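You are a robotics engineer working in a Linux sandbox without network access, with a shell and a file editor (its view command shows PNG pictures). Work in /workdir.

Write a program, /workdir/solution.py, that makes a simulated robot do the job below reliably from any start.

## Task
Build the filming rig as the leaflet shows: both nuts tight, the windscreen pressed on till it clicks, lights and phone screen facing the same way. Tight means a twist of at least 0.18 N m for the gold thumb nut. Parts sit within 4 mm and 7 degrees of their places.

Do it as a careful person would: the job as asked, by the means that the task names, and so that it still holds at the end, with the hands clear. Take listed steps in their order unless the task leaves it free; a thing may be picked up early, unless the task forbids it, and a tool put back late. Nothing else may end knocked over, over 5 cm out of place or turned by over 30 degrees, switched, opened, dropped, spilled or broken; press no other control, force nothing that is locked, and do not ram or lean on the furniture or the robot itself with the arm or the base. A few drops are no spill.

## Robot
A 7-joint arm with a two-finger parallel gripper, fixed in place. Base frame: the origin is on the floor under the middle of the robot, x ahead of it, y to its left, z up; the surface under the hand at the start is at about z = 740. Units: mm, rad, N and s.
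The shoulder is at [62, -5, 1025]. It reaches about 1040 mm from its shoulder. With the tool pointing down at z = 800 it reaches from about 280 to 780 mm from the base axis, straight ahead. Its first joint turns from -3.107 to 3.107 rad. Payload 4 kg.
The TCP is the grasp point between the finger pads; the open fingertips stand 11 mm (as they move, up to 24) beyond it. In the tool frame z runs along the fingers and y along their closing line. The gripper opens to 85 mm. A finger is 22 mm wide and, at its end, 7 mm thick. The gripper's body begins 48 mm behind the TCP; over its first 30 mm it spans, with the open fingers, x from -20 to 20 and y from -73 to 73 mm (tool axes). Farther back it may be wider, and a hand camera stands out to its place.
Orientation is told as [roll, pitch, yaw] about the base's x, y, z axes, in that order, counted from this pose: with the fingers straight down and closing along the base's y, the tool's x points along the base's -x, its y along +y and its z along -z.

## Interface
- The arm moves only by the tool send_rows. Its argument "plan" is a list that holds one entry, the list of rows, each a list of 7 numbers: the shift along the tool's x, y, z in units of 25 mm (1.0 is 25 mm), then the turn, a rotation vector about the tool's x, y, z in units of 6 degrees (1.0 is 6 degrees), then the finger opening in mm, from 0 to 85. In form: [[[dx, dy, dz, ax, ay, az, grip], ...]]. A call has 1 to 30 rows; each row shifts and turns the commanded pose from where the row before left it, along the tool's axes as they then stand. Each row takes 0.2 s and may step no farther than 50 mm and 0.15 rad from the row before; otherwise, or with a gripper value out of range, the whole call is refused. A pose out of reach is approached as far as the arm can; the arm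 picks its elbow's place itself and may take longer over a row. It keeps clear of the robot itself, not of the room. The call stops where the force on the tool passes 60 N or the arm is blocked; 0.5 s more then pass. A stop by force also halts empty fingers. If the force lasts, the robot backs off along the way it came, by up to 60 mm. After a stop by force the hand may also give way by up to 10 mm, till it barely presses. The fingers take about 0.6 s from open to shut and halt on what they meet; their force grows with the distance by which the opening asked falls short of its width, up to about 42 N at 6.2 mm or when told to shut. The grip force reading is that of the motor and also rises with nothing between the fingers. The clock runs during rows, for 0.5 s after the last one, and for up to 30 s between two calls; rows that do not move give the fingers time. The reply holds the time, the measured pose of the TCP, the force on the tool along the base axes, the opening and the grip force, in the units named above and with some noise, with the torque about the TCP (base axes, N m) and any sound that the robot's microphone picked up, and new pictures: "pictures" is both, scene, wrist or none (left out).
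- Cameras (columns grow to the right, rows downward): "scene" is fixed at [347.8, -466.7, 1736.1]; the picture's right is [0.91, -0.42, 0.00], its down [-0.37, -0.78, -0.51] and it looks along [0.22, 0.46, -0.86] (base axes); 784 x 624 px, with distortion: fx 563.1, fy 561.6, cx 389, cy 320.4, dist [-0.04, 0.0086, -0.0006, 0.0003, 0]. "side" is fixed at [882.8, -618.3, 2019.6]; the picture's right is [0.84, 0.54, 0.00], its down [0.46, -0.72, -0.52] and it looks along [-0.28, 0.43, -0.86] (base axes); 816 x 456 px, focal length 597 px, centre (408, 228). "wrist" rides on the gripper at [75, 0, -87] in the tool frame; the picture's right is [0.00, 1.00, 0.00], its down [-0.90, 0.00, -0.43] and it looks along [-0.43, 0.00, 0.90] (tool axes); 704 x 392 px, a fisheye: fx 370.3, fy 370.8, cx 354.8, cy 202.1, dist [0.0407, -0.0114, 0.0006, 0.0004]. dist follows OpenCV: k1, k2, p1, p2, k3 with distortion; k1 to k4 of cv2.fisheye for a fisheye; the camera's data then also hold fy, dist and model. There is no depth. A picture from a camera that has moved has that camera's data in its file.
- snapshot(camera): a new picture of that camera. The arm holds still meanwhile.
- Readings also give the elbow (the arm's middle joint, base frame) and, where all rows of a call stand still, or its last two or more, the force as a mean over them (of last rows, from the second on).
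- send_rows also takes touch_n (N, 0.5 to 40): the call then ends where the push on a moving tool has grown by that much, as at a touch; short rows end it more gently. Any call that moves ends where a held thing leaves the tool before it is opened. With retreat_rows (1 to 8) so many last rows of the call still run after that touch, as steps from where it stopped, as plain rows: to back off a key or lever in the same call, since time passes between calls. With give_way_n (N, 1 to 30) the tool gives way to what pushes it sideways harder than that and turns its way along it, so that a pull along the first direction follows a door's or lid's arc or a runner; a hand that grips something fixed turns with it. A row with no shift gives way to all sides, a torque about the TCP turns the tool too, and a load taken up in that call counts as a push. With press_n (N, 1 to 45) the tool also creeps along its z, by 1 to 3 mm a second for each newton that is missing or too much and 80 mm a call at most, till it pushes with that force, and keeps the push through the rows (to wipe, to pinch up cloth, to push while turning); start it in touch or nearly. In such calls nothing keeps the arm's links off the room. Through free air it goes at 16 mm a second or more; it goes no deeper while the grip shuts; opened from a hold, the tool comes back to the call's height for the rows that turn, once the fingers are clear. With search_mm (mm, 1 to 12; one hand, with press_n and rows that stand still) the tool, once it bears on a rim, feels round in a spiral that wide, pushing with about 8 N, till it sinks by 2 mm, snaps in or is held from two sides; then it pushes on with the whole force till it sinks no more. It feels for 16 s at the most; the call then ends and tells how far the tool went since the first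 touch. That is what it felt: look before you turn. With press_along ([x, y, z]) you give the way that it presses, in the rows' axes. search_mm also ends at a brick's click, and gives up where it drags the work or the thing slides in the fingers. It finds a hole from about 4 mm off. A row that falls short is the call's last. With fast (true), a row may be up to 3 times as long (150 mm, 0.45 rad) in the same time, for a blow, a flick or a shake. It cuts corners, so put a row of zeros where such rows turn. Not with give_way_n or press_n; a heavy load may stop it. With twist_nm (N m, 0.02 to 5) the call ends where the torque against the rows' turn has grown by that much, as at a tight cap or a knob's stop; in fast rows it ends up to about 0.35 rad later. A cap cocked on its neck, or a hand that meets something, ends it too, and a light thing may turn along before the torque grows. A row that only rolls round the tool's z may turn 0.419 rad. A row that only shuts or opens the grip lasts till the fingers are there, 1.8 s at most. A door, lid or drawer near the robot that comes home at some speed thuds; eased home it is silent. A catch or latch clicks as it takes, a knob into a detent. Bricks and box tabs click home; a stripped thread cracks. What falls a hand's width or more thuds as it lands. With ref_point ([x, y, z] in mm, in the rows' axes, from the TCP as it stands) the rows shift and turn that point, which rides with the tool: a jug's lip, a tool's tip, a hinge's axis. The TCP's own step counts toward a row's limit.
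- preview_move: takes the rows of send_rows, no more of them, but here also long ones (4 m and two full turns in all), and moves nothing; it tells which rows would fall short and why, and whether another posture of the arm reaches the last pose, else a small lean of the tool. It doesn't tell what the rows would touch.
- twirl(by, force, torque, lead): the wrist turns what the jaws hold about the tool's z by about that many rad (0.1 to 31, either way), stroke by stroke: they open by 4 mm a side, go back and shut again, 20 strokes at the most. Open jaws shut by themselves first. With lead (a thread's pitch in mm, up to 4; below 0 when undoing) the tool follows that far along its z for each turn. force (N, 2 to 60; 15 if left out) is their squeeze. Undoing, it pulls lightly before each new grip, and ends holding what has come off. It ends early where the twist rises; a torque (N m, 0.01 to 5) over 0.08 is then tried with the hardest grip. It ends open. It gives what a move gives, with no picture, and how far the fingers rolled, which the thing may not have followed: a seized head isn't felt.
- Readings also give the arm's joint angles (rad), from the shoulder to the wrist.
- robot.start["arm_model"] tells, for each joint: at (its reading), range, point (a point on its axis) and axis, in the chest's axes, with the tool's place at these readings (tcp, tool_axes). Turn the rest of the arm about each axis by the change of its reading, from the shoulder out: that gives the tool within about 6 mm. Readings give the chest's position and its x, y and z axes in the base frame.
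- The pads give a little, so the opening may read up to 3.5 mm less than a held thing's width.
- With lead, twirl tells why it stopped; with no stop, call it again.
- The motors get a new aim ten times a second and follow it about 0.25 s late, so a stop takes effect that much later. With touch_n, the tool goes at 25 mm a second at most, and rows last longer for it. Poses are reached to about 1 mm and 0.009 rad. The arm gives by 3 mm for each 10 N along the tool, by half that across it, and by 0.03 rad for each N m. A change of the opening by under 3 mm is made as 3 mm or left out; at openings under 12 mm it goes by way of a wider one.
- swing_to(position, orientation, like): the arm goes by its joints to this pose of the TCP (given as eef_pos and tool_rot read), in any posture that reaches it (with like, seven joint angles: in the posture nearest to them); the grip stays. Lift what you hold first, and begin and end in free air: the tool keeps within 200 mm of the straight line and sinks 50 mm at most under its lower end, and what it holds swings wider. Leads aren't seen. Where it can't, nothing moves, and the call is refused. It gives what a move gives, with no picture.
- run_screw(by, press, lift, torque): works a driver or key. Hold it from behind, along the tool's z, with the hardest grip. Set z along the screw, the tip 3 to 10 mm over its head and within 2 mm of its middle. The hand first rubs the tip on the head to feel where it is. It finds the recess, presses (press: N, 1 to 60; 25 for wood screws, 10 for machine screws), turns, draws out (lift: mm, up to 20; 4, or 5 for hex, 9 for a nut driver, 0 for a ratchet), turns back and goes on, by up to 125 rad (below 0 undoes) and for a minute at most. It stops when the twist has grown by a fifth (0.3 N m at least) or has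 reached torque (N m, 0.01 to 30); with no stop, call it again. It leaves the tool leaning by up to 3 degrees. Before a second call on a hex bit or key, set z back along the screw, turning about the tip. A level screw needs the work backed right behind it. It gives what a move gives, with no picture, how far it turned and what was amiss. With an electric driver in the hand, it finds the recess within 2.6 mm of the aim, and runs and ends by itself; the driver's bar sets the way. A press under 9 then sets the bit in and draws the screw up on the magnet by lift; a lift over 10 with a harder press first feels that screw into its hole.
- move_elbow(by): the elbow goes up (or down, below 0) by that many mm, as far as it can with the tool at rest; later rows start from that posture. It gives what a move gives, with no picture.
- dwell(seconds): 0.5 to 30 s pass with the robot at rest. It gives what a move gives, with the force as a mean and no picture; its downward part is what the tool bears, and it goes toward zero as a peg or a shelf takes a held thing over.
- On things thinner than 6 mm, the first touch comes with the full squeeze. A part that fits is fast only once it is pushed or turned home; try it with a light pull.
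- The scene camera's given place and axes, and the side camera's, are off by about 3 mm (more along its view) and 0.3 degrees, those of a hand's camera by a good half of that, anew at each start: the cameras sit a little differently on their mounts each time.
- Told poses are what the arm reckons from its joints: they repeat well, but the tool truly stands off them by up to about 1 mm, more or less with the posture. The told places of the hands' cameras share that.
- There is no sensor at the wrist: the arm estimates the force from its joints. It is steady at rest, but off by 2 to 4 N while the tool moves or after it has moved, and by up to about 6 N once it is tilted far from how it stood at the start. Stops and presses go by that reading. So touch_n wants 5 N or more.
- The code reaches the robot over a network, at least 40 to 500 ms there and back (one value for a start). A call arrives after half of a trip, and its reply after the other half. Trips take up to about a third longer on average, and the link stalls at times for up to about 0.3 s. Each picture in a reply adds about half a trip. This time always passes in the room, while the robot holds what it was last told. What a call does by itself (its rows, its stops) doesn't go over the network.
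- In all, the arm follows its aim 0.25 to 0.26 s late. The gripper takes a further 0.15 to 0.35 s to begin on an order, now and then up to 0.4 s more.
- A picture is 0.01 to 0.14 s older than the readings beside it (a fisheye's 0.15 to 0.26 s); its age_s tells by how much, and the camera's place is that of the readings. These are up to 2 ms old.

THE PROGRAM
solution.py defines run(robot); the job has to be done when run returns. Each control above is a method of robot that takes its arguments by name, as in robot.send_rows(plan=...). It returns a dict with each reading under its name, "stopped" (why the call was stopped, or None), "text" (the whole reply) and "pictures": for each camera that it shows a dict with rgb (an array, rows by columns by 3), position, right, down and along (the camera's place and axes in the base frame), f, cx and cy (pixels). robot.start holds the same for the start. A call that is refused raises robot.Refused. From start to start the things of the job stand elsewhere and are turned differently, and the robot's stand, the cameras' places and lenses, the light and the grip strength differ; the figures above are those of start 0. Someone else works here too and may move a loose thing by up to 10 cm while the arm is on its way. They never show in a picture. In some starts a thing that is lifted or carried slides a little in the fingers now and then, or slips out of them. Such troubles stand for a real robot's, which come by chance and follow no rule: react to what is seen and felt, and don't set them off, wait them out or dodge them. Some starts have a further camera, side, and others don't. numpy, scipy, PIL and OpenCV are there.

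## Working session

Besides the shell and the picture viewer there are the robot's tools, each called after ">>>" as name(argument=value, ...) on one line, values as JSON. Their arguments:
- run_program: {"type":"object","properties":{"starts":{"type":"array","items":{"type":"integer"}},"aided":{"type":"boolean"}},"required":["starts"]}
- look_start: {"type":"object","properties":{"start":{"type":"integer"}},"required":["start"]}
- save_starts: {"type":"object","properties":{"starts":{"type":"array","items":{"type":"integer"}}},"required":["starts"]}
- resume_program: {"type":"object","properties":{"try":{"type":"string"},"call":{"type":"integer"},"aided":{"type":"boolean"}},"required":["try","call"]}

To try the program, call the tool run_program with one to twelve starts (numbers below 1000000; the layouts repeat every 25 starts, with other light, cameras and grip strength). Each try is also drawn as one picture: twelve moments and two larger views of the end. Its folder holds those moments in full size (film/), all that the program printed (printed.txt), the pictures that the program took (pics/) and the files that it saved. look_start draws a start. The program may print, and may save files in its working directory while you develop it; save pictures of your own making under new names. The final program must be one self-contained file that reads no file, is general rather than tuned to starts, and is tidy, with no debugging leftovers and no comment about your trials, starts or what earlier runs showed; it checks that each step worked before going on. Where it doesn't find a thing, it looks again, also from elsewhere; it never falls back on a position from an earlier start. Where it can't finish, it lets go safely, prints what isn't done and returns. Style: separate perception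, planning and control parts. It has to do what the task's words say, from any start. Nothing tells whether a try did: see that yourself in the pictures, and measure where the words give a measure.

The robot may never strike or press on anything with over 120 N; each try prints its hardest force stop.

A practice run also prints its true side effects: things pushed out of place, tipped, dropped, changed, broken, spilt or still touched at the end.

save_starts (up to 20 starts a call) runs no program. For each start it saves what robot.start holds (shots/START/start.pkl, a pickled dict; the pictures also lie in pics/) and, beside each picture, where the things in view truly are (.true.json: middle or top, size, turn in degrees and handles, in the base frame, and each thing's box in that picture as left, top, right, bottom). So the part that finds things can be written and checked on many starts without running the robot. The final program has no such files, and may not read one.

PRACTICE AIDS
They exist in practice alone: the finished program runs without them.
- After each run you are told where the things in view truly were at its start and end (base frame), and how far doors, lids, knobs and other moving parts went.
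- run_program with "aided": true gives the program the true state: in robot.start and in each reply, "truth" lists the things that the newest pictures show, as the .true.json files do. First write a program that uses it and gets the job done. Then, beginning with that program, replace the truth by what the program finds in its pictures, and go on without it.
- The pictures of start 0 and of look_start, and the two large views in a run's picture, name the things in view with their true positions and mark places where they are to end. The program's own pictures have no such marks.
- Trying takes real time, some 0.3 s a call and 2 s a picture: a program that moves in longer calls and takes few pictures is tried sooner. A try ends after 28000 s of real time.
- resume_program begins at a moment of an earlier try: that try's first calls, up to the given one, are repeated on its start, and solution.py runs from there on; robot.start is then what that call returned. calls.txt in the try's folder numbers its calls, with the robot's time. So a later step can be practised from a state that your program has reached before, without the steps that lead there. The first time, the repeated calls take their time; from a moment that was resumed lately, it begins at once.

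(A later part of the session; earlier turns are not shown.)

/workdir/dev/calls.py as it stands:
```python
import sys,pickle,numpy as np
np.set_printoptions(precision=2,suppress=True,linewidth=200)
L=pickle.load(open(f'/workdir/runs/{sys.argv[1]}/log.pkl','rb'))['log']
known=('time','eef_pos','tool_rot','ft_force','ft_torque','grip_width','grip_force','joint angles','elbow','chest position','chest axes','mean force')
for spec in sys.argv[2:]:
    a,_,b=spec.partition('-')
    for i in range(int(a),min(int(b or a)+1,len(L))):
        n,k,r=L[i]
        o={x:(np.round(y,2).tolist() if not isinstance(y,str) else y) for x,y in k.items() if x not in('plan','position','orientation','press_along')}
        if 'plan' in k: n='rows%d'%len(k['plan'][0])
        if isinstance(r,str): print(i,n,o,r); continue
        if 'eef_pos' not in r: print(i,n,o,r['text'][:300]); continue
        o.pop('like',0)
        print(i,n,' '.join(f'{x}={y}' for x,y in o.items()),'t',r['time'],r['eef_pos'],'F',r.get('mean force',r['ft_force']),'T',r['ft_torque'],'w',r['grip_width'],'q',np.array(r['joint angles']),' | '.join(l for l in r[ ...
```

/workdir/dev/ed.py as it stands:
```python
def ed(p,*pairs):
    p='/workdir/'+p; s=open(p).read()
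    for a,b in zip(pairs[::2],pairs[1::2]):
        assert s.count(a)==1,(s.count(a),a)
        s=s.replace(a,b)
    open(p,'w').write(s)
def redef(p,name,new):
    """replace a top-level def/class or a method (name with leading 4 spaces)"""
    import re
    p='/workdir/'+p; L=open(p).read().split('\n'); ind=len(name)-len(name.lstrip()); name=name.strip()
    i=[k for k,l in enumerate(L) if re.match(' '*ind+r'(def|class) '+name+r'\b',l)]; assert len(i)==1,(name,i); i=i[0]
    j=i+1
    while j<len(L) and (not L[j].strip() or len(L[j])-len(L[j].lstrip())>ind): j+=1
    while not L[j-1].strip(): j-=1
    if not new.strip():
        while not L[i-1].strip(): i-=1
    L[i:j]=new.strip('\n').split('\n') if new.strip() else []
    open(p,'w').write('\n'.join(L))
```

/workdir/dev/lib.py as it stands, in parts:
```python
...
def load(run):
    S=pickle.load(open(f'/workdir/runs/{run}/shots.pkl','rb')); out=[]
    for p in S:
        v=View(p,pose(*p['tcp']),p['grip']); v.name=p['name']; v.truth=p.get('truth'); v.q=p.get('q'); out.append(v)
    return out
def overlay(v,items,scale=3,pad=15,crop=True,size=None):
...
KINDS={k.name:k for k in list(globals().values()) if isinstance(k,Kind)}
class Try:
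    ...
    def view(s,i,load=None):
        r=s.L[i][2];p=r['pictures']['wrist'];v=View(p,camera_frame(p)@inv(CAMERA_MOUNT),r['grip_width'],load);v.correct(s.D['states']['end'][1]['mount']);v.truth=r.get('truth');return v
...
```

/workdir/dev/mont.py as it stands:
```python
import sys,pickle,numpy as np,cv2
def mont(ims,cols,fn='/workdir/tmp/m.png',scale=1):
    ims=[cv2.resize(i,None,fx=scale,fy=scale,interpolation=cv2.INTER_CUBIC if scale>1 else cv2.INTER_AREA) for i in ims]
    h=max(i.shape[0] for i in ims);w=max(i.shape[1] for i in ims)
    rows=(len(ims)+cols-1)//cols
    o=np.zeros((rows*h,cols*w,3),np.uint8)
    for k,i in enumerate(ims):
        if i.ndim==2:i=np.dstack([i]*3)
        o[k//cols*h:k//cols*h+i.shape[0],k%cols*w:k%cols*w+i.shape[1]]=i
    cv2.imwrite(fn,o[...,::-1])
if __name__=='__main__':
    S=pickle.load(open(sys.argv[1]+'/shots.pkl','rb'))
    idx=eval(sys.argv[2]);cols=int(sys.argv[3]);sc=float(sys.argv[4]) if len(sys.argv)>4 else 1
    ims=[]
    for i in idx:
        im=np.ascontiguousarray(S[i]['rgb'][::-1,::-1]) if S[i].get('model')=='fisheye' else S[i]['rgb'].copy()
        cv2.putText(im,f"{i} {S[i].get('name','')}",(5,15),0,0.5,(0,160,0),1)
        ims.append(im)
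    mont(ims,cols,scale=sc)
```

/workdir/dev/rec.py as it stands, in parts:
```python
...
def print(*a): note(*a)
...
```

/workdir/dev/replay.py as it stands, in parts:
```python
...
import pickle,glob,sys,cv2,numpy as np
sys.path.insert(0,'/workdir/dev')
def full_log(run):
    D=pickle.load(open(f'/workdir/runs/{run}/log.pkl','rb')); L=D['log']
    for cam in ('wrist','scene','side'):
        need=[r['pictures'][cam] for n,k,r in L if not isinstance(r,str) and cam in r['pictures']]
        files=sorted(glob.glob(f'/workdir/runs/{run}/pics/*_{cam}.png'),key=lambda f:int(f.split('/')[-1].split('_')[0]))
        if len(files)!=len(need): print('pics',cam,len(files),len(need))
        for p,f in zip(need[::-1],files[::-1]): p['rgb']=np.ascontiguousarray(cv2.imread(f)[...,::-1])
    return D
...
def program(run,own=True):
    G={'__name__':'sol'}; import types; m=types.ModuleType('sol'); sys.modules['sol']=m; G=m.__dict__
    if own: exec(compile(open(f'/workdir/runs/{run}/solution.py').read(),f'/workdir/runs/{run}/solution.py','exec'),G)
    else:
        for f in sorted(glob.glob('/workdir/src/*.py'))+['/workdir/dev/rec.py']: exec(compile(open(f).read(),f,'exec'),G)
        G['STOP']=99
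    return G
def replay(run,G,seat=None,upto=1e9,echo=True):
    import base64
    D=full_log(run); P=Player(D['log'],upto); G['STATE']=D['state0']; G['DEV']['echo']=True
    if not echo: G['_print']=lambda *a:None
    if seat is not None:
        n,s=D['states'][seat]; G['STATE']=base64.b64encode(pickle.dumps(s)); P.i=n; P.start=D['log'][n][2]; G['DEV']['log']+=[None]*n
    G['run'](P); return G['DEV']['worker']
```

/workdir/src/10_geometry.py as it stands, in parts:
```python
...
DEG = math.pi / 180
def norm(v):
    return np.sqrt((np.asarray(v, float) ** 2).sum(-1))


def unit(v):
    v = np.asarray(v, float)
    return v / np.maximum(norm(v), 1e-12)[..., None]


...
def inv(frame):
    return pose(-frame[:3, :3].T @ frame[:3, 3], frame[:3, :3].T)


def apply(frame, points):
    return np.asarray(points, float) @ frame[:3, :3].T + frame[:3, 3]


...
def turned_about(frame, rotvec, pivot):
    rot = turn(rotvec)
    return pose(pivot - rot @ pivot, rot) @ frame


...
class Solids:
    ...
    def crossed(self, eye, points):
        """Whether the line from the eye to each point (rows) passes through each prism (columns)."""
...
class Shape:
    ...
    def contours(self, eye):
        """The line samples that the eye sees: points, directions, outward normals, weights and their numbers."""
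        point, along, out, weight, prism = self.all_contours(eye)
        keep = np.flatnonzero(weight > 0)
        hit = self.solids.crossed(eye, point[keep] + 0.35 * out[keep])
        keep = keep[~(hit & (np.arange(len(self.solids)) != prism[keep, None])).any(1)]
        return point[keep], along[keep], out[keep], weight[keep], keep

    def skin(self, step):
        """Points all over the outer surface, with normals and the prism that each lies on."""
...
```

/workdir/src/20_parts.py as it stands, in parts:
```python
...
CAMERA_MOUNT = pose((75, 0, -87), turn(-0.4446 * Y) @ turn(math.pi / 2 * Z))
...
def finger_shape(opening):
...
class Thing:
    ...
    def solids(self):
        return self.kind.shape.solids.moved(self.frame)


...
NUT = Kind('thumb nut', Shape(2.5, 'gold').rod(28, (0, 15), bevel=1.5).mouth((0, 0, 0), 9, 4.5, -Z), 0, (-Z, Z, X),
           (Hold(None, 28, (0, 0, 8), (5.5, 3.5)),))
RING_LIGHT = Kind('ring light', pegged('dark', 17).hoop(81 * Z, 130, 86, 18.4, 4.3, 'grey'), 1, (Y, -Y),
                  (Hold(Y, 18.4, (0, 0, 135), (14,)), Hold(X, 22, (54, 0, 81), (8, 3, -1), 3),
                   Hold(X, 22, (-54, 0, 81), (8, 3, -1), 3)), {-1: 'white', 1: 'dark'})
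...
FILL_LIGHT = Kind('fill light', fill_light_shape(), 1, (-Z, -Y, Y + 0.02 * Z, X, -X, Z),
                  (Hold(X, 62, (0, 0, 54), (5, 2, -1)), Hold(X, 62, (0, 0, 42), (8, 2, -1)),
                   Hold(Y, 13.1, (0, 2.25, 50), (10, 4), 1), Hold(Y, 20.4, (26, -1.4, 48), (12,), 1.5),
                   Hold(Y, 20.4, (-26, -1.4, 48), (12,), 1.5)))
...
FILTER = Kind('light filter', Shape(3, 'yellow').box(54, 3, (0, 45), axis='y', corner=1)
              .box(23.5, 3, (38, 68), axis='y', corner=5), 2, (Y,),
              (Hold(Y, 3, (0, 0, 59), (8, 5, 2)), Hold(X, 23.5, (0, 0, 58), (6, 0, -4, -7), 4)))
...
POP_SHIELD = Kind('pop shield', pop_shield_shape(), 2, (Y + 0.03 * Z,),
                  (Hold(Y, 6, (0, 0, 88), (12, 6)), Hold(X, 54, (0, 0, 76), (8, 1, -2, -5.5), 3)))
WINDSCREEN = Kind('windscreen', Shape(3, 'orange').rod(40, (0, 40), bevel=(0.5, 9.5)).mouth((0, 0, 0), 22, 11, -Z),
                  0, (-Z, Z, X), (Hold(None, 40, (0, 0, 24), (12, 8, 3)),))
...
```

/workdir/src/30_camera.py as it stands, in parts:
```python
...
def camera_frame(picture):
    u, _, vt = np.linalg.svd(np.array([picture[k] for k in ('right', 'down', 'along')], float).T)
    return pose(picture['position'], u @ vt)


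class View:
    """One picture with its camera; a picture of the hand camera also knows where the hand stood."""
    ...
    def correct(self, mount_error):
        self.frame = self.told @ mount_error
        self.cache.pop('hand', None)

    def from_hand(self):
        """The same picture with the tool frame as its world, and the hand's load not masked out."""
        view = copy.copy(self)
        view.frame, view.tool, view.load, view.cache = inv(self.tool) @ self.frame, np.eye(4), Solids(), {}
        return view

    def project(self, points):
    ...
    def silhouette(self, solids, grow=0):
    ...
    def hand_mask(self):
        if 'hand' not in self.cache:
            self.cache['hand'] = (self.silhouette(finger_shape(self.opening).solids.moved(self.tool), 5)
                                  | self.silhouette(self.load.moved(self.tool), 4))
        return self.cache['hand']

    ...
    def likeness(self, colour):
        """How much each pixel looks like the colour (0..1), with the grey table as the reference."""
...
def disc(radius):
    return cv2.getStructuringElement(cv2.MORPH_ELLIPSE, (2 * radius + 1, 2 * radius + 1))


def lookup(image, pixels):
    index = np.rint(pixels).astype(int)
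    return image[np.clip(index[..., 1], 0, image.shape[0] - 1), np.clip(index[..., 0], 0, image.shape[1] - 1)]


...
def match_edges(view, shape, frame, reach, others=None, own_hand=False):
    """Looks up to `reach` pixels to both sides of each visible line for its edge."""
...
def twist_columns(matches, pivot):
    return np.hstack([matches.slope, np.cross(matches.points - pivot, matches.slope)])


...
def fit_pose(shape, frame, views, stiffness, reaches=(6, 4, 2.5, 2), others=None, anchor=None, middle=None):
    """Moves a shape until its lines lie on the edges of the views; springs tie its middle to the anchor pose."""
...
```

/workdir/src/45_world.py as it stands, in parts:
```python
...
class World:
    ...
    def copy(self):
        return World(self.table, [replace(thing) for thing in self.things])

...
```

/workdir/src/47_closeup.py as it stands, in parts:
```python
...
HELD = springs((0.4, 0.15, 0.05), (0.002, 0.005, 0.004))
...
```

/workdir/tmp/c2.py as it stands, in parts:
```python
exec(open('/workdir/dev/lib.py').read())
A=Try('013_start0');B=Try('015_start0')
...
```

```bash
cd /workdir && export OMP_NUM_THREADS=1 OPENBLAS_NUM_THREADS=1; python3 dev/calls.py 017_start50 410-414 | cut -c1-260; python3 - <<'P'
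import pickle
for s in range(50,58):
    L=pickle.load(open(f'/workdir/runs/017_start{s}/log.pkl','rb'))['log']
    out=[]
    for i,(n,k,r) in enumerate(L):
        if n=='send_rows' and not isinstance(r,str) and k['plan'][0][-1][-1]==26: out.append((i,r['grip_width'],r['grip_force']))
    print(s,out[:8])
    print('   full', max(r['grip_force'] for n,k,r in L if not isinstance(r,str) and 'grip_force' in r))
P
```

```text
410 rows2 pictures=wrist t 1109.9 [639.3, 542.5, 819.4] F [1.28, 0.14, 0.82] T [-0.04, 0.15, -0.02] w 56.3 q [ 0.73  1.12 -0.    0.78 -0.06  0.85  0.17] joints allow a turn about the tool's z of: [3.491, -3.142]
411 rows7 touch_n=14 t 1112.8 [651.4, 556.3, 772.9] F [0.2, 0.6, -0.4] T [-0.23, 0.13, -0.1] w 56.3 q [ 0.73  1.24 -0.    0.67 -0.06  0.84  0.17] joints allow a turn about the tool's z of: [3.491, -3.142]
412 rows2  t 1114.5 [651.3, 556.4, 774.2] F [0.28, 0.0, 0.35] T [-0.12, 0.23, -0.11] w 23.2 q [ 0.73  1.24 -0.01  0.67 -0.07  0.85  0.18] joints allow a turn about the tool's z of: [3.491, -3.142]
413 rows2  t 1115.8 [651.7, 556.3, 773.3] F [1.03, 0.22, -0.04] T [-0.2, 0.2, 0.0] w 56.3 q [ 0.73  1.24 -0.01  0.67 -0.07  0.84  0.18] joints allow a turn about the tool's z of: [3.491, -3.142]
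414 rows4  t 1117.2 [639.5, 542.1, 819.6] F [0.5, -0.3, 1.2] T [-0.12, 0.11, -0.14] w 56.3 q [ 0.72  1.12 -0.01  0.79 -0.06  0.85  0.18] joints allow a turn about the tool's z of: [3.491, -3.142]
50 [(412, 23.2, 30.2), (423, 26.5, 16.7), (434, 28.1, 7.6), (446, 28.1, 7.7), (459, 27.2, 8.7)]
   full 44.5
51 []
   full 33.7
52 [(509, 28.8, 10.6), (510, 28.8, 11.0), (511, 28.8, 10.5), (512, 28.8, 10.1), (514, 28.8, 10.5), (515, 28.8, 9.9), (517, 28.8, 10.1), (518, 28.8, 10.5)]
   full 33.6
53 [(390, 28.5, 10.2), (391, 28.5, 9.8), (392, 28.5, 10.6), (393, 28.5, 10.6), (395, 28.1, 9.6), (396, 28.1, 9.0), (397, 28.1, 9.3), (398, 35.9, 36.0)]
   full 43.6
54 []
   full 27.7
55 [(422, 29.3, 7.6), (423, 29.3, 7.1), (424, 29.3, 7.0), (425, 29.3, 6.6), (427, 29.3, 6.9), (428, 29.3, 6.7), (429, 29.3, 6.7), (430, 29.3, 6.7)]
   full 25.5
56 []
   full 34.1
57 []
   full 27.3
```

```bash
cd /workdir && for s in 50 51 53 54 55 56 57; do echo "== $s"; grep -E "SLIP|Step|While|SOUND|CHANGES|site|survey" runs/017_start$s/notes.txt | cut -c1-150 | head -14; done
```

```text
== 50
[20] survey [] []
[20] site (np.float64(-1.0), None, []) cpu 25.79
[88]   CHANGES [['thumb nut'], []]
[414] Step 7: the fingers missed the windscreen.
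[425] Step 7: the fingers missed the windscreen.
[436] Step 7: the fingers missed the windscreen.
[448] Step 7: the fingers missed the windscreen.
[461] Step 7: the fingers missed the windscreen.
== 51
[31] survey [] []
[31] site (np.float64(1.0), Drag(side=1, angle=0.17453292519943295, slide=0), ['microphone mount', 'fill light']) cpu 58.38
[47] site (np.float64(1.0), None, ['microphone mount', 'fill light']) cpu 62.15
[388]   load 0.80/41 SLIP [-32.82   0.    -6.9 ] [ -0.   -27.18  -0.  ]  T[18.6 -1.7  1.2] t1
[402]   load 0.94/40 SLIP [-1.05 -0.   -1.95] [ 0.03 -0.61 -0.04]  T[16.7 -1.9  9.2] t27
[421] Step 6: the light filter sits badly in the fingers.
[421] Step 6: there is no place for the light filter.
[421] Step 6: there is no place for the light filter.
[421] Step 6: there is no place for the light filter.
[421] Step 6: there is no place for the light filter.
== 53
[19] survey [] []
[19] site (np.float64(1.0), None, ['fill light']) cpu 47.58
[102]   CHANGES [[], ['thumb nut']]
[395]   load 0.48/17 SLIP [0.88 0.   2.53] [0.01 4.33 0.  ]  T[ 0.3 -1.2  1.9] t0
[401] SOUND snap
== 54
[31] survey [] []
[31] site (np.float64(1.0), Drag(side=1, angle=-0.17453292519943295, slide=0), ['fill light']) cpu 68.36
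[47] site (np.float64(1.0), Drag(side=1, angle=0.0, slide=-15), ['fill light']) cpu 74.4
[63] site (np.float64(1.0), Drag(side=1, angle=0.0, slide=-15), ['fill light']) cpu 80.69
[79] site (np.float64(1.0), Drag(side=-1, angle=-0.17453292519943295, slide=0), ['fill light']) cpu 90.56
[95] site (np.float64(1.0), None, ['fill light']) cpu 92.54
[110]   load 0.77/80 SLIP [-0.5   0.   -5.29] [ -0.15 -20.12  -0.03]  T[1.3 4.1 2.6] t85
[274]   load 0.70/102 SLIP [-0.5   2.38  2.46] [-1.55  0.98  1.33]  T[-3.   2.5  0.4] t3
[356]   load 0.84/42 SLIP [-20.98  -0.02  -3.98] [-0.01 -8.65 -0.81]  T[-2.4 -3.2 -2.2] t2
[358] Step 5: the ring light sits badly in the fingers.
[366] SOUND thud, thud
[367] Step 5: no way was found to take the ring light.
[368] Step 5: no way was found to take the ring light.
[369] Step 5: no way was found to take the ring light.
== 55
[20] survey [] []
[20] site (np.float64(1.0), Drag(side=1, angle=-0.17453292519943295, slide=0), ['fill light']) cpu 31.01
[36] site (np.float64(1.0), None, ['fill light']) cpu 33.33
[123]   load 0.81/25 SLIP [-0.63 -0.29 -0.39] [ 0.28 -4.18  0.04]  T[ 0.4 -0.9 -0.8] t1
[123] Step 4: the thumb nut sits badly in the fingers.
[144]   load 0.81/27 SLIP [-0.68 -0.37  0.22] [ 0.35 -2.93  0.05]  T[ 1.   0.2 -0.1] t0
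[168]   load 0.78/27 SLIP [-0.57 -0.31 -0.45] [ 0.3  -4.14  0.02]  T[ 0.1 -0.1 -0.1] t1
[168] Step 4: the thumb nut sits badly in the fingers.
[368]   load 0.90/46 SLIP [ 0.94 -0.92 -2.15] [ 0.65  3.56 -0.84]  T[ 0.9 -0.1 -3.1] t0
[403]   load 0.81/38 SLIP [-0.94 -1.13  1.17] [ 0.48 -0.28 -1.23]  T[ 0.5 -0.3  0.2] t0
[427]   load 0.35/27 SLIP [-3.86  0.01  5.28] [-0.   -4.89  0.  ]  T[0.2 2.4 4.9] t0
[444] SOUND snap
== 56
[31] survey ['phone'] []
[58] site (np.float64(-1.0), None, ['fill light']) cpu 92.06
[62]   CHANGES [['microphone'], []]
[76]   load 0.60/102 SLIP [-0.76 -0.04  4.38] [ 1.2  -0.74 -0.37]  T[0.2 1.6 2.5] t90
[90]   CHANGES [['battery'], []]
[90] Step 2: no way was found to take the battery.
[91] Step 2: no way was found to take the battery.
[92] Step 2: no way was found to take the battery.
[93] Step 2: no way was found to take the battery.
[94] Step 2: no way was found to take the battery.
== 57
[20] survey [] []
[20] site (np.float64(1.0), Drag(side=1, angle=-0.17453292519943295, slide=0), ['thumb nut', 'thumb nut', 'fill light']) cpu 82.59
[36] site (np.float64(1.0), None, ['thumb nut', 'thumb nut', 'fill light']) cpu 107.4
[64]   CHANGES [['battery'], []]
[124] Step 4: no way was found to take the thumb nut.
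[125] Step 4: no way was found to take the thumb nut.
[126] Step 4: no way was found to take the thumb nut.
[127] Step 4: no way was found to take the thumb nut.
[128] Step 4: no way was found to take the thumb nut.
[129] Step 4: no way was found to take the thumb nut.
[130] Step 4: no way was found to take the thumb nut.
[131] Step 4: no way was found to take the thumb nut.
```

```bash
cd /workdir && export OMP_NUM_THREADS=1 OPENBLAS_NUM_THREADS=1; cat > dev/loads_old.py <<'P'
import sys; sys.path.insert(0,'/workdir/dev')
from replay import *
for run in sys.argv[1:]:
    G=program(run); out=[]
    def after(r,w):
        if w.load:
            if not out or out[-1]['id']!=id(w.load): out.append(dict(id=id(w.load),keep=w.load,kind=w.load.thing.kind.name,in_hand=w.load.in_hand.copy(),width=w.load.taken.width,calls=[]))
            out[-1]['calls'].append(len(G['DEV']['log'])-1)
    G['hook'](G['Worker'],'look',after)
    replay(run,G,echo=False)
    for o in out: o.pop('keep')
    D=pickle.load(open(f'/workdir/runs/{run}/log.pkl','rb')); D['loads']=out; pickle.dump(D,open(f'/workdir/runs/{run}/log.pkl','wb'))
    print(run,len(out),len(G['DEV']['log']),len(D['log']),flush=True)
P
(python3 dev/loads_old.py 017_start5{0,1,2,3} &  python3 dev/loads_old.py 017_start5{4,5,6,7}; wait) 2>&1 | tail -20
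python3 - <<'P'
import pickle
L=pickle.load(open('/workdir/runs/017_start52/log.pkl','rb'))['log']
print([t for t in L[434][2]['truth'] if 'filter' in t['name']])
P
```

```text
017_start50 14 462 462
017_start54 9 371 371
017_start51 13 422 422
017_start55 16 451 451
017_start52 16 530 530
017_start53 14 406 406
017_start56 1 95 95
017_start57 3 132 132
[{'name': 'yellow light filter', 'centre': [459.0, 285.0, 960.0], 'size': [54.0, 3.0, 68.0], 'yaw': -66.0, 'tilt': 0, 'foot_top_z': [926.0, 994.0]}]
```

```bash
cd /workdir && export OMP_NUM_THREADS=1 OPENBLAS_NUM_THREADS=1; cat > dev/loadset.py <<'P'
# collects held-part pictures of runs into tmp/loads/RUN.pkl
exec(open('/workdir/dev/lib.py').read())
import os; os.makedirs('/workdir/tmp/loads',exist_ok=True)
TN = {'base':'rig base','bar':'rig bar','microphone':'pencil mic','phone':'purple phone','leaflet':'rig leaflet'}
for run in sys.argv[1:]:
    T=Try(run); out=[]
    for o in T.D['loads']:
        k=KINDS[o['kind']]; pics=[]
        for i in o['calls']:
            r=T.L[i][2]; v=T.view(i); m=apply(v.tool@o['in_hand'],k.middle)
            c=[t for t in r.get('truth') or [] if TN.get(k.name,k.name) in t['name']]
            t=min(c,key=lambda t:norm(m-t['centre'])) if c else None
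            pics.append(dict(call=i,pic=r['pictures']['wrist'],opening=r['grip_width'],centre=t and apply(inv(v.tool),t['centre']),tilt=t and t['tilt']))
        out.append(dict(run=run,kind=k.name,in_hand=o['in_hand'],mount=T.D['states']['end'][1]['mount'],pics=pics))
        c0=pics[0]['centre']
        d=[(p['call'],(p['centre']-c0).round().astype(int).tolist()) for p in pics[1:] if p['centre'] is not None and c0 is not None and norm(p['centre']-c0)>2.2]
        if d: print(run,k.name,pics[0]['call'],d[:4])
    pickle.dump(out,open(f'/workdir/tmp/loads/{run}.pkl','wb'))
P
python3 dev/loadset.py 017_start5{0,1,2,3,4,5,6,7}
cat >> dev/lib.py <<'P'
def load_cases(pattern='*'):
    for f in sorted(glob.glob(f'/workdir/tmp/loads/{pattern}.pkl')):
        for o in pickle.load(open(f,'rb')):
            o['views']=[]
            for p in o['pics']:
                v=View(p['pic'],camera_frame(p['pic'])@inv(CAMERA_MOUNT),p['opening']); v.correct(o['mount']); v.call,v.centre,v.tilt=p['call'],p['centre'],p['tilt']; o['views'].append(v)
            o['kind']=KINDS[o['kind']]; yield o
P
cat > tmp/a.py <<'P'
exec(open('/workdir/dev/lib.py').read())
ims=[]
for run,kind in (('51',FILTER),('52',FILTER),('54',RING_LIGHT),('52',POP_SHIELD)):
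    for o in load_cases('017_start'+run):
        if o['kind'] is kind:
            for v in o['views'][:3]:
                im=v.rgb[20:392,300:410].copy(); cv2.putText(im,run+':%d'%v.call,(2,10),0,.35,(0,160,0),1); ims.append(im)
mont(ims,12,scale=1.4)
P
python3 tmp/a.py
```

```text
017_start52 fill light 45 [(51, [0, -2, 4])]
017_start52 bar 137 [(143, [0, 0, 3])]
017_start52 microphone mount 222 [(229, [2, 1, 0])]
017_start52 phone cradle 309 [(313, [1, 0, 7]), (315, [0, 0, 6])]
017_start52 light filter 430 [(434, [-3, -1, 15]), (436, [-2, 1, 14]), (438, [0, 3, 14]), (440, [-6, 2, 13])]
017_start53 bar 81 [(88, [1, 2, 0])]
017_start53 microphone mount 155 [(160, [2, 1, 0]), (162, [3, 1, 0])]
017_start53 fill light 183 [(187, [4, 0, 3]), (189, [4, -1, 2]), (198, [4, 0, 2])]
017_start53 ring light 245 [(253, [1, -2, 0])]
017_start53 phone 298 [(304, [3, 0, 1]), (306, [3, -1, 1])]
017_start53 light filter 327 [(333, [1, -2, 0])]
017_start53 pop shield 358 [(362, [1, 0, 8]), (364, [1, 1, 8])]
017_start54 fill light 104 [(110, [2, 0, 4]), (114, [2, -1, 4])]
017_start54 battery 130 [(135, [2, 0, 0]), (137, [2, 0, 1])]
017_start54 microphone mount 227 [(232, [-3, 1, -1]), (234, [-2, 0, -1]), (242, [-2, 1, 0])]
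017_start54 ring light 351 [(356, [-7, 3, 2]), (358, [-8, 3, 1]), (362, [-6, 0, 1])]
```

View /workdir/tmp/m.png

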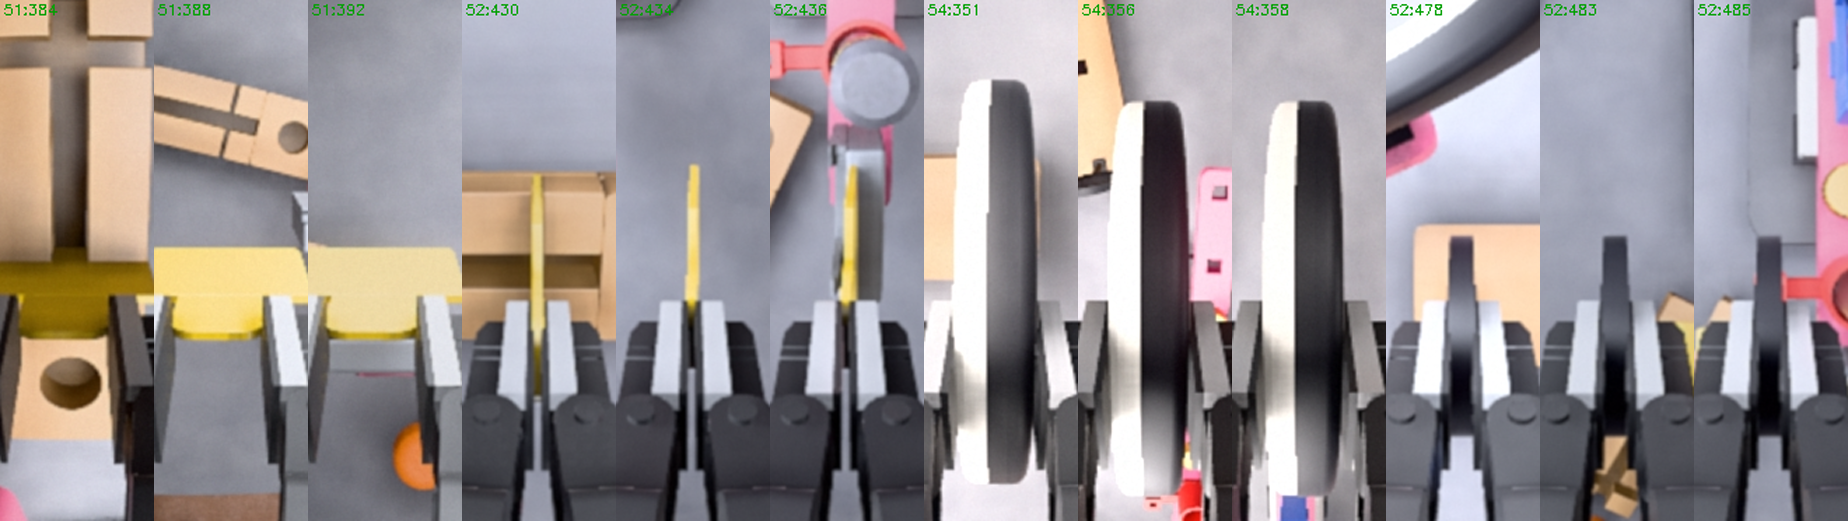

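```bash
cd /workdir && export OMP_NUM_THREADS=1 OPENBLAS_NUM_THREADS=1; grep -A14 "seat 7" runs/017_start54/notes.txt | head -14 | cut -c1-150; python3 dev/calls.py 017_start54 349-366 | cut -c1-170; python3 - <<'P'
import pickle
L=pickle.load(open('/workdir/runs/017_start54/log.pkl','rb'))['log']
for i in range(345,368):
    r=L[i][2]
    if not isinstance(r,str) and r.get('truth'): print(i,r['tool_rot'],[(t['centre'],t['yaw'],t['tilt'],t['size'],t['foot_top_z']) for t in r['truth'] if 'ring' in t['name']])
P
```

```text
[341] === seat 7 ring light t 1084.0 cpu 106.81
[342] take ring light cost 0.01 w 18.4 tilt 7 up-tilt 8
[346]   refit ring light 0.87(0.90/1.00/153) [-0.69  0.7  -0.46] [ 0.21 -0.08 -0.09]  T[-0.2  0.8  0.2] t0
[348]   refit ring light 0.86(0.88/1.00/233) [ 0.03 -0.08  0.19] [ 0.1  -0.06 -0.02]  T[-0.2  0.9  0.1] t0
[350]   width 18.0
[356]   load 0.84/42 SLIP [-20.98  -0.02  -3.98] [-0.01 -8.65 -0.81]  T[-2.4 -3.2 -2.2] t2
[356]   refit bar 0.57(0.65/0.96/65) [ 4.42  5.39 -0.01] [-0.01  0.   -0.14]  T[-4.7 -4.7  0.9] t0
[358]   load 0.79/43  [-0.14 -0.06 -0.02] [-0.01 -0.03  0.05]  T[-2.5 -3.2 -0.8] t8
[358]   refit bar 0.27(0.46/0.65/64) [ 3.34 -1.2  -0.05] [ 0.02 -0.01  1.31]  T[-7.9 -3.3  0.1] t0
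[358] Step 5: the ring light sits badly in the fingers.
[362]   load 0.73/43  [-0.03  0.08  0.  ] [ 0.    0.   -0.05]  T[ 5.1  0.9 -0.8] t8
[366] SOUND thud, thud
[366] === seat 7 ring light t 1135.1 cpu 107.52
[367] Step 5: no way was found to take the ring light.
349 rows8 touch_n=14 t 1098.5 [624.0, -345.7, 906.6] F [0.6, -1.4, 0.2] T [0.0, 0.17, 0.16] w 34.8 q [-0.58  0.87 -0.    0.96 -0.07  1.19  0.53] joints allow a turn about
350 rows2  t 1100.1 [624.1, -345.8, 906.7] F [0.55, -1.39, 0.34] T [0.0, 0.17, 0.16] w 18.0 q [-0.58  0.87 -0.    0.96 -0.07  1.19  0.53] joints allow a turn about the to
351 rows2 pictures=wrist t 1101.2 [624.1, -345.8, 906.7] F [0.62, -1.4, 0.42] T [-0.01, 0.17, 0.16] w 18.0 q [-0.58  0.87 -0.    0.96 -0.07  1.19  0.53] joints allow a tu
352 rows5  t 1103.0 [624.0, -345.5, 934.4] F [-0.1, -0.6, -3.1] T [-0.07, -0.03, -0.17] w 18.0 q [-0.58  0.85 -0.    0.91 -0.07  1.26  0.53] joints allow a turn about the
353 rows5  t 1104.8 [623.8, -345.2, 1062.8] F [0.4, -0.3, -1.9] T [-0.24, 0.12, -0.14] w 18.0 q [-0.58  0.86  0.01  0.48 -0.07  1.68  0.5 ] joints allow a turn about the 
354 swing_to  t 1108.8 [631.5, -203.9, 1086.0] F [-0.7, 0.6, -2.4] T [-0.4, -0.06, 0.03] w 18.0 q [-0.32  0.74  0.05  0.63 -0.02  1.72 -0.59] 
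355 swing_to  t 1113.0 [601.4, -77.6, 1108.7] F [-0.1, -0.6, -1.1] T [-0.2, 0.12, 0.13] w 18.0 q [-0.08  0.62  0.03  0.79  0.08  1.76 -1.71] 
356 rows2 pictures=wrist t 1114.1 [601.3, -77.5, 1108.8] F [-0.11, -0.54, -1.01] T [-0.17, 0.08, 0.11] w 18.0 q [-0.08  0.62  0.03  0.79  0.08  1.76 -1.71] joints allow a
357 rows4  t 1116.0 [533.6, -73.4, 1047.0] F [0.3, 0.2, -1.3] T [-0.23, 0.08, 0.06] w 18.0 q [ 0.04  0.46  0.04  1.29  0.25  1.47 -1.91] joints allow a turn about the too
358 rows2 pictures=wrist t 1117.1 [533.7, -73.7, 1046.6] F [0.13, 0.11, -1.39] T [-0.24, 0.11, 0.04] w 18.0 q [ 0.03  0.46  0.04  1.29  0.25  1.47 -1.91] joints allow a t
359 swing_to  t 1121.7 [597.6, -186.1, 1038.3] F [-0.4, 0.3, -2.0] T [-0.35, -0.05, 0.08] w 18.0 q [-0.33  0.58 -0.04  1.08  0.09  1.4  -0.7 ] 
360 swing_to  t 1126.3 [623.5, -345.7, 1046.3] F [-1.7, 0.0, -0.8] T [-0.31, 0.0, -0.01] w 18.0 q [-0.63  0.7  -0.02  0.87 -0.13  1.32  0.55] 
361 rows4  t 1127.8 [623.4, -345.4, 928.6] F [-1.1, -1.1, -1.7] T [-0.18, -0.03, 0.04] w 18.0 q [-0.64  0.76 -0.04  1.15 -0.14  0.99  0.6 ] joints allow a turn about the 
362 rows2 pictures=wrist t 1128.9 [623.5, -345.2, 928.8] F [-1.01, -1.07, -1.71] T [-0.18, -0.02, 0.04] w 18.0 q [-0.64  0.76 -0.04  1.15 -0.14  1.    0.6 ] joints allow 
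363 rows2  t 1130.2 [623.8, -345.5, 922.6] F [-3.1, 0.1, 7.8] T [-0.01, 0.11, 0.19] w 18.0 q [-0.64  0.77 -0.04  1.16 -0.14  0.98  0.6 ] joints allow a turn about the too
364 rows4 touch_n=8 t 1132.0 [624.3, -346.0, 922.6] F [-1.1, -1.1, -1.1] T [-0.31, -0.25, 0.17] w 18.0 q [-0.64  0.76 -0.04  1.16 -0.15  0.97  0.6 ] joints allow a turn a
365 rows2  t 1133.5 [623.8, -345.9, 922.5] F [-1.55, -1.01, -0.88] T [-0.06, -0.32, 0.12] w 26.4 q [-0.64  0.76 -0.04  1.16 -0.14  0.98  0.6 ] joints allow a turn about t
366 rows4  t 1135.1 [609.4, -344.0, 970.4] F [-0.5, -1.3, -1.7] T [-0.16, -0.11, -0.18] w 26.4 q [-0.65  0.7  -0.04  1.13 -0.14  1.08  0.6 ] joints allow a turn about the
345 [0.0, 0.131, 3.075] [([626.0, -345.0, 827.0], 176.0, 0, [130.0, 20.0, 161.0], [747.0, 908.0])]
346 [0.0, 0.133, 3.075] [([626.0, -345.0, 827.0], 176.0, 0, [130.0, 20.0, 161.0], [747.0, 908.0])]
347 [0.002, 0.133, 3.074] [([626.0, -345.0, 827.0], 176.0, 0, [130.0, 20.0, 161.0], [747.0, 908.0])]
348 [0.0, 0.131, 3.074] [([626.0, -345.0, 827.0], 176.0, 0, [130.0, 20.0, 161.0], [747.0, 908.0])]
349 [0.0, 0.131, 3.074] [([626.0, -345.0, 827.0], 176.0, 0, [130.0, 20.0, 161.0], [747.0, 908.0])]
350 [0.0, 0.131, 3.074] [([626.0, -345.0, 828.0], 176.0, 0, [130.0, 20.0, 161.0], [747.0, 908.0])]
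351 [0.0, 0.131, 3.074] [([626.0, -345.0, 828.0], 176.0, 0, [130.0, 20.0, 161.0], [747.0, 908.0])]
352 [0.0, 0.131, 3.074] [([626.0, -345.0, 855.0], 176.0, 0, [130.0, 20.0, 161.0], [775.0, 936.0])]
353 [0.0, 0.131, 3.075] [([625.0, -345.0, 984.0], 176.0, 0, [130.0, 20.0, 161.0], [903.0, 1064.0])]
354 [-0.014, 0.044, 2.197] [([625.0, -193.0, 1006.0], 126.0, 5, [130.0, 20.0, 161.0], [920.0, 1092.0])]
355 [0.012, 0.098, 1.316] [([602.0, -69.0, 1028.0], 76.0, 2, [130.0, 20.0, 161.0], [946.0, 1111.0])]
356 [0.012, 0.098, 1.318] [([602.0, -69.0, 1028.0], 76.0, 2, [130.0, 20.0, 161.0], [946.0, 1111.0])]
357 [-0.009, 0.274, 1.272] [([532.0, -79.0, 966.0], 73.0, 8, [130.0, 20.0, 161.0], [878.0, 1055.0])]
358 [-0.007, 0.274, 1.272] [([532.0, -79.0, 966.0], 73.0, 8, [130.0, 20.0, 161.0], [877.0, 1055.0])]
359 [-0.002, 0.098, 2.162] [([593.0, -179.0, 958.0], 124.0, 2, [130.0, 20.0, 161.0], [875.0, 1041.0])]
360 [-0.003, 0.281, 3.06] [([631.0, -345.0, 966.0], 176.0, 8, [130.0, 20.0, 161.0], [876.0, 1055.0])]
361 [-0.003, 0.281, 3.06] [([631.0, -345.0, 848.0], 176.0, 8, [130.0, 20.0, 161.0], [759.0, 937.0])]
362 [-0.003, 0.281, 3.06] [([631.0, -345.0, 848.0], 176.0, 8, [130.0, 20.0, 161.0], [759.0, 937.0])]
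363 [-0.002, 0.281, 3.061] [([631.0, -345.0, 842.0], 176.0, 8, [130.0, 20.0, 161.0], [753.0, 931.0])]
364 [-0.003, 0.288, 3.061] [([631.0, -345.0, 842.0], 176.0, 7, [130.0, 20.0, 161.0], [755.0, 930.0])]
365 [-0.004, 0.284, 3.061] [([329.0, -320.0, 814.0], -6.0, 110, [130.0, 20.0, 161.0], [726.0, 903.0])]
366 [-0.005, 0.278, 3.061] [([-19.0, -242.0, 53.0], 6.0, 124, [130.0, 20.0, 161.0], [-8.0, 114.0])]Traceback (most recent call last):
  File "<stdin>", line 5, in <module>
KeyError: 'tool_rot'
```

```bash
cd /workdir && export OMP_NUM_THREADS=1 OPENBLAS_NUM_THREADS=1; cat > tmp/a.py <<'P'
exec(open('/workdir/dev/lib.py').read())
ims=[]
for run,kind,call in (('52',WINDSCREEN,0),('55',WINDSCREEN,0),('55',NUT,123),('54',FILL_LIGHT,110),('53',POP_SHIELD,0),('52',FILL_LIGHT,51)):
    for o in load_cases('017_start'+run):
        if o['kind'] is kind and (not call or call in [v.call for v in o['views']]):
            for v in o['views'][:2]:
                im=overlay(v.from_hand(),[(kind.shape,o['in_hand'])],size=300,pad=22); cv2.putText(im,run+':%d'%v.call,(2,10),0,.4,(255,0,0),1); ims.append(im)
mont(ims,6,scale=1)
P
python3 tmp/a.py
```

```text
(no output)
```

View /workdir/tmp/m.png

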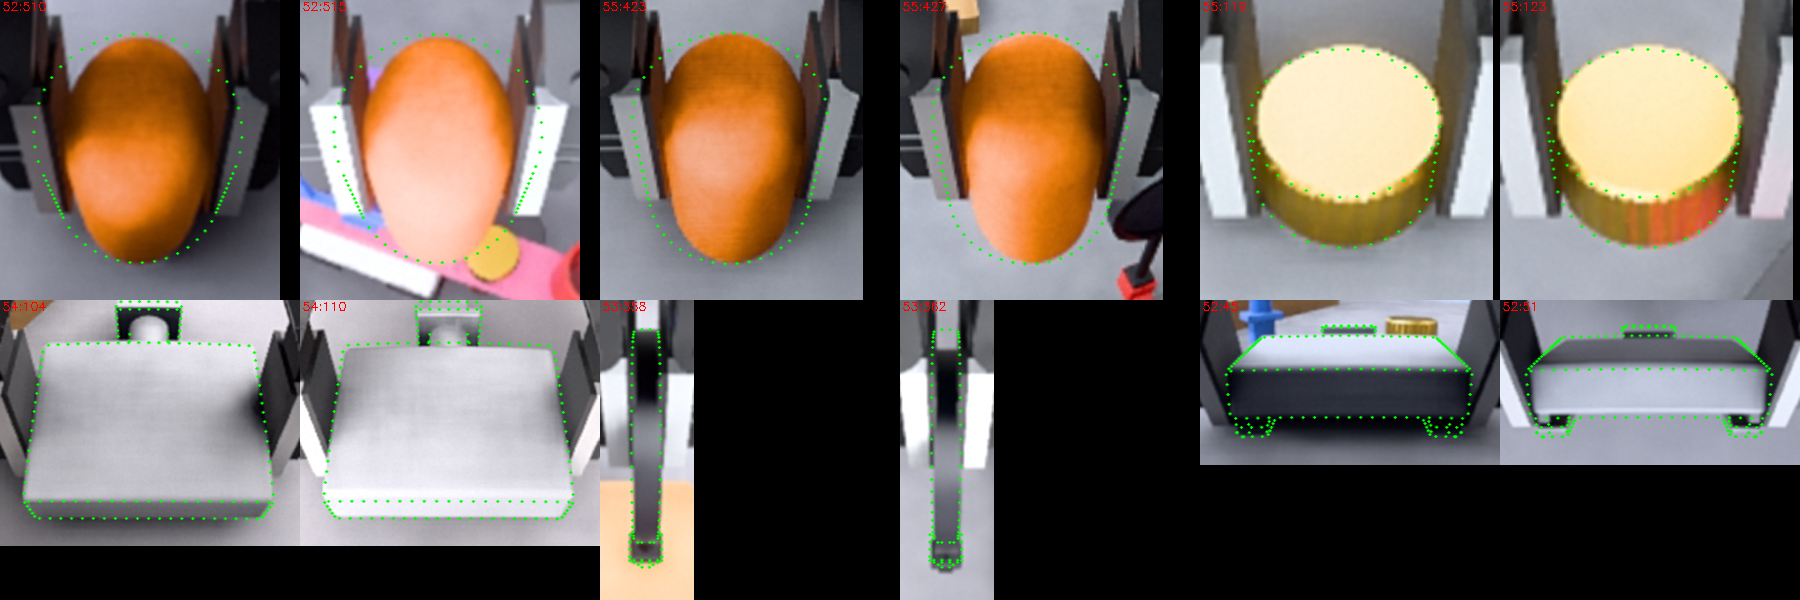

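```bash
cd /workdir && export OMP_NUM_THREADS=1 OPENBLAS_NUM_THREADS=1; cp -r src tmp/src_v17; python3 - <<'P'
import sys; sys.path.insert(0,'dev')
from ed import *
redef('src/30_camera.py','    from_hand','''
    def from_hand(self, squash=1.0):
        """The same picture with the tool frame as its world, in which the load is narrower by this factor."""
        view = copy.copy(self)
        view.frame, view.tool = inv(self.tool) @ self.frame, np.eye(4)
        view.cache = {'hand': view.silhouette(finger_shape(self.opening).solids, 1)}
        view.focal = self.focal * (squash, 1)
        return view
''')
P
cat > tmp/slip.py <<'P'
PAD_MIDDLE = 10 * Z
PAR = dict(neutral=0.3, base=0.15, ks=0.012, ka=0.03, kc=0.5, floor=4, blur=0.7, keep=0.3, tol=0.5)

def load_view(kind, view):
    return view.from_hand(view.opening / kind.size[0] if kind is WINDSCREEN else 1)

def steadiness(kind, in_hand, before, now):
    """The share of a held part's edges that are where they were, taken for the way of sliding that they tell least against."""
    old, new = (match_edges(view, kind.shape, in_hand, 3) for view in (before, now))
    if not old or not new:
        return 1.0
    _, i, j = np.intersect1d(old.number, new.number, return_indices=True)
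    columns = twist_columns(old, PAD_MIDDLE)[i][:, (0, 2, 4)] * (1, 1, DEG)
    weight = (old.weight * old.trust)[i]
    kept = weight * np.sqrt(new.trust[j]) * np.exp(-0.5 * ((new.gap[j] - old.gap[i]) / PAR['tol']) ** 2)
    told, still = (columns.T @ (columns * w[:, None]) + PAR.get('eps', 0.3) * np.eye(3) for w in (weight, kept))
    return np.linalg.eigvals(np.linalg.solve(told, still)).real.min()

def ridges(view):
    tones = view.tones()
    gradient = (cv2.Sobel(tones, -1, 1, 0) + 1j * cv2.Sobel(tones, -1, 0, 1)) / 8
    doubled = (gradient ** 2).sum(2)
    sharp = doubled / (cv2.dilate(np.abs(doubled), disc(1)) + PAR['floor'])
    return sharp

SLIDES = np.array([(x, 0, z) for x in np.arange(-14, 14.1, 0.7) for z in np.arange(-8, 20.1, 1)])
def slide_table(kind, in_hand, view):
    edges, free = ridges(view), np.pad(view.hand_mask()[2:-2, 2:-2] == 0, 2)
    rng = np.random.default_rng(0); out = []
    for angle in (0, 2, -2, 4, -4, 7, -7, 10, -10, 14, -14, 18, -18, 23, -23):
        frame = turned_about(in_hand, angle * DEG * Y, PAD_MIDDLE)
        eye = apply(inv(frame), view.eye)
        points, along, _, weight, _ = kind.shape.contours(eye)
        points, along = apply(frame, points), along @ frame[:3, :3].T
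        flow = view.flow(points)[1]
        run = np.einsum('nij,nj->ni', flow, along)
        normals = unit(run[:, ::-1] * (-1, 1))
        weight = weight * np.minimum(norm(run) * kind.shape.step / 4, 1)
        sens = norm(np.einsum('ni,nij->nj', normals, flow)[:, ::2]) / 3
        pixels = view.project(points + SLIDES[:, None])
        hits = np.maximum((lookup(edges, pixels) * (normals @ (1, -1j)) ** 2).real, 0)
        seen = lookup(free, pixels)
        facing = np.flatnonzero((unit(eye - kind.skin) * kind.normals).sum(1) > 0.15)
        facing = rng.permutation(facing)[:60]
        facing = facing[~kind.shape.solids.crossed(eye, kind.skin[facing] + 1.5 * kind.normals[facing]).any(1)]
        spots = view.project(apply(frame, kind.skin[facing]) + SLIDES[:, None])
        wrong = sum(((1 - lookup(view.likeness(c), spots[:, kind.paint[facing] == c]).astype(float)) * lookup(free, spots[:, kind.paint[facing] == c])).sum(1) for c in np.unique(kind.paint[facing])) / len(facing)
        out.append((angle, np.array([(hits * seen) @ weight, (hits * seen) @ (weight * sens), seen @ weight, seen @ (weight * sens), wrong], np.float32)))
    return out

def choose(table, P=PAR):
    angles = np.array([a for a, _ in table]); t = np.array([x for _, x in table])
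    hit, amount = P['base'] * t[:, 0] + t[:, 1], P['base'] * t[:, 2] + t[:, 3]
    total = amount[0].max()
    score = (hit - P['neutral'] * amount) / total * (total / 20) ** P.get('pw', 0) - P['kc'] * t[:, 4]
    score = score - P['ks'] * norm(SLIDES * (1, 1, P.get('zs', 1))) - P['ka'] * np.abs(angles)[:, None] ** P.get('ap', 1)
    i, j = np.unravel_index(score.argmax(), score.shape)
    return angles[i], SLIDES[j]
P
cat > tmp/a.py <<'P'
exec(open('/workdir/dev/lib.py').read()); exec(open('/workdir/tmp/slip.py').read())
res={}
for o in load_cases():
    k=o['kind']; V=[load_view(k,v) for v in o['views']]
    f=fit_pose(k.shape,o['in_hand'],V[:1],HELD,(4,3,2,2),middle=apply(inv(o['in_hand']),PAD_MIDDLE))
    s=''
    for v in V[1:3]:
        d=norm(v.centre-V[0].centre) if v.centre is not None and V[0].centre is not None else -1
        st=steadiness(k,f.frame,V[0],v)
        s+=' %.2f'%st+('(%s:%d d%.0f)'%(o['run'][-2:],v.call,d) if d>3 or st<.3 else '')
    res.setdefault(k.name,[]).append(s)
for k,v in res.items(): print(k,' |'.join(v))
P
python3 tmp/a.py
```

```text
battery  0.82 0.62 | 0.86 0.93 | | 0.80 0.90 | 0.42 0.78 | 0.89 0.79 | 0.12(55:70 d1) 0.17(55:72 d1) | 0.87 0.71
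bar  0.58 0.73 | 0.90 0.72 | 0.02(52:141 d2) 0.02(52:143 d3) | 0.64 0.59 | 0.57 0.74 | 0.65 0.89 | 0.46 0.57
thumb nut  0.70 0.67 | 0.88 0.78 | 0.81 0.64 | 0.61 0.73 | 0.54 0.62 | 0.62 0.61 | 0.70 0.55 | 0.70 0.74 | 0.74 0.80 | 0.85 0.81 | 0.80 0.93 | 0.67 0.65 | 0.73 0.74 | 0.83 0.74
microphone mount  0.47 | 0.35 0.51 | 0.87 | 0.53 0.51 | 0.23(52:227 d2) 0.41 | 0.63 0.57 | 0.09(54:232 d3) 0.09(54:234 d2) | 0.46 0.43
fill light  0.16(50:198 d0) | 0.57 0.61 | 0.36 | 0.10(51:255 d2) 0.13(51:257 d2) | 0.00(52:51 d5) | | 0.61 0.64 | 0.57 | 0.04(53:187 d5) 0.02(53:189 d4) | 0.05(54:110 d4) 0.03(54:114 d5) | 0.12(54:274 d2) 0.13(54:276 d2) | 0.46 | 0.66 0.61 | 0.10(56:76 d2) | 0.46
phone cradle  0.52 0.52 | 0.21(51:282 d1) 0.28(51:284 d1) | 0.05(52:313 d7) 0.05(52:315 d6) | 0.48 0.46 | 0.45 0.62 | 0.57 0.57
ring light  0.79 0.80 | 0.81 0.73 | 0.76 0.43 | 0.51 0.47 | 0.12(54:356 d8) 0.10(54:358 d8) | 0.54 0.65
microphone  0.48 0.41 | 0.48 0.41 | 0.52 0.51 | 0.30(53:276 d1) 0.30(53:278 d1) | 0.56 0.78
phone  0.36 0.41 | 0.55 0.06(51:364 d2) | 0.46 0.42 | 0.34(53:304 d3) 0.38 | 0.55 0.55
light filter  0.38 0.75 | 0.50 0.38 | 0.02(52:434 d15) 0.04(52:436 d15) | 0.34 0.38 | 0.15(55:368 d0) 0.32
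pop shield  0.55 0.50 | 0.92 0.98 | 0.02(53:362 d8) 0.02(53:364 d8) | 0.11(55:403 d1) 0.43
windscreen  0.78 0.52 | 0.11(53:395 d1) 0.06(53:397 d1) | 0.93 0.77
```

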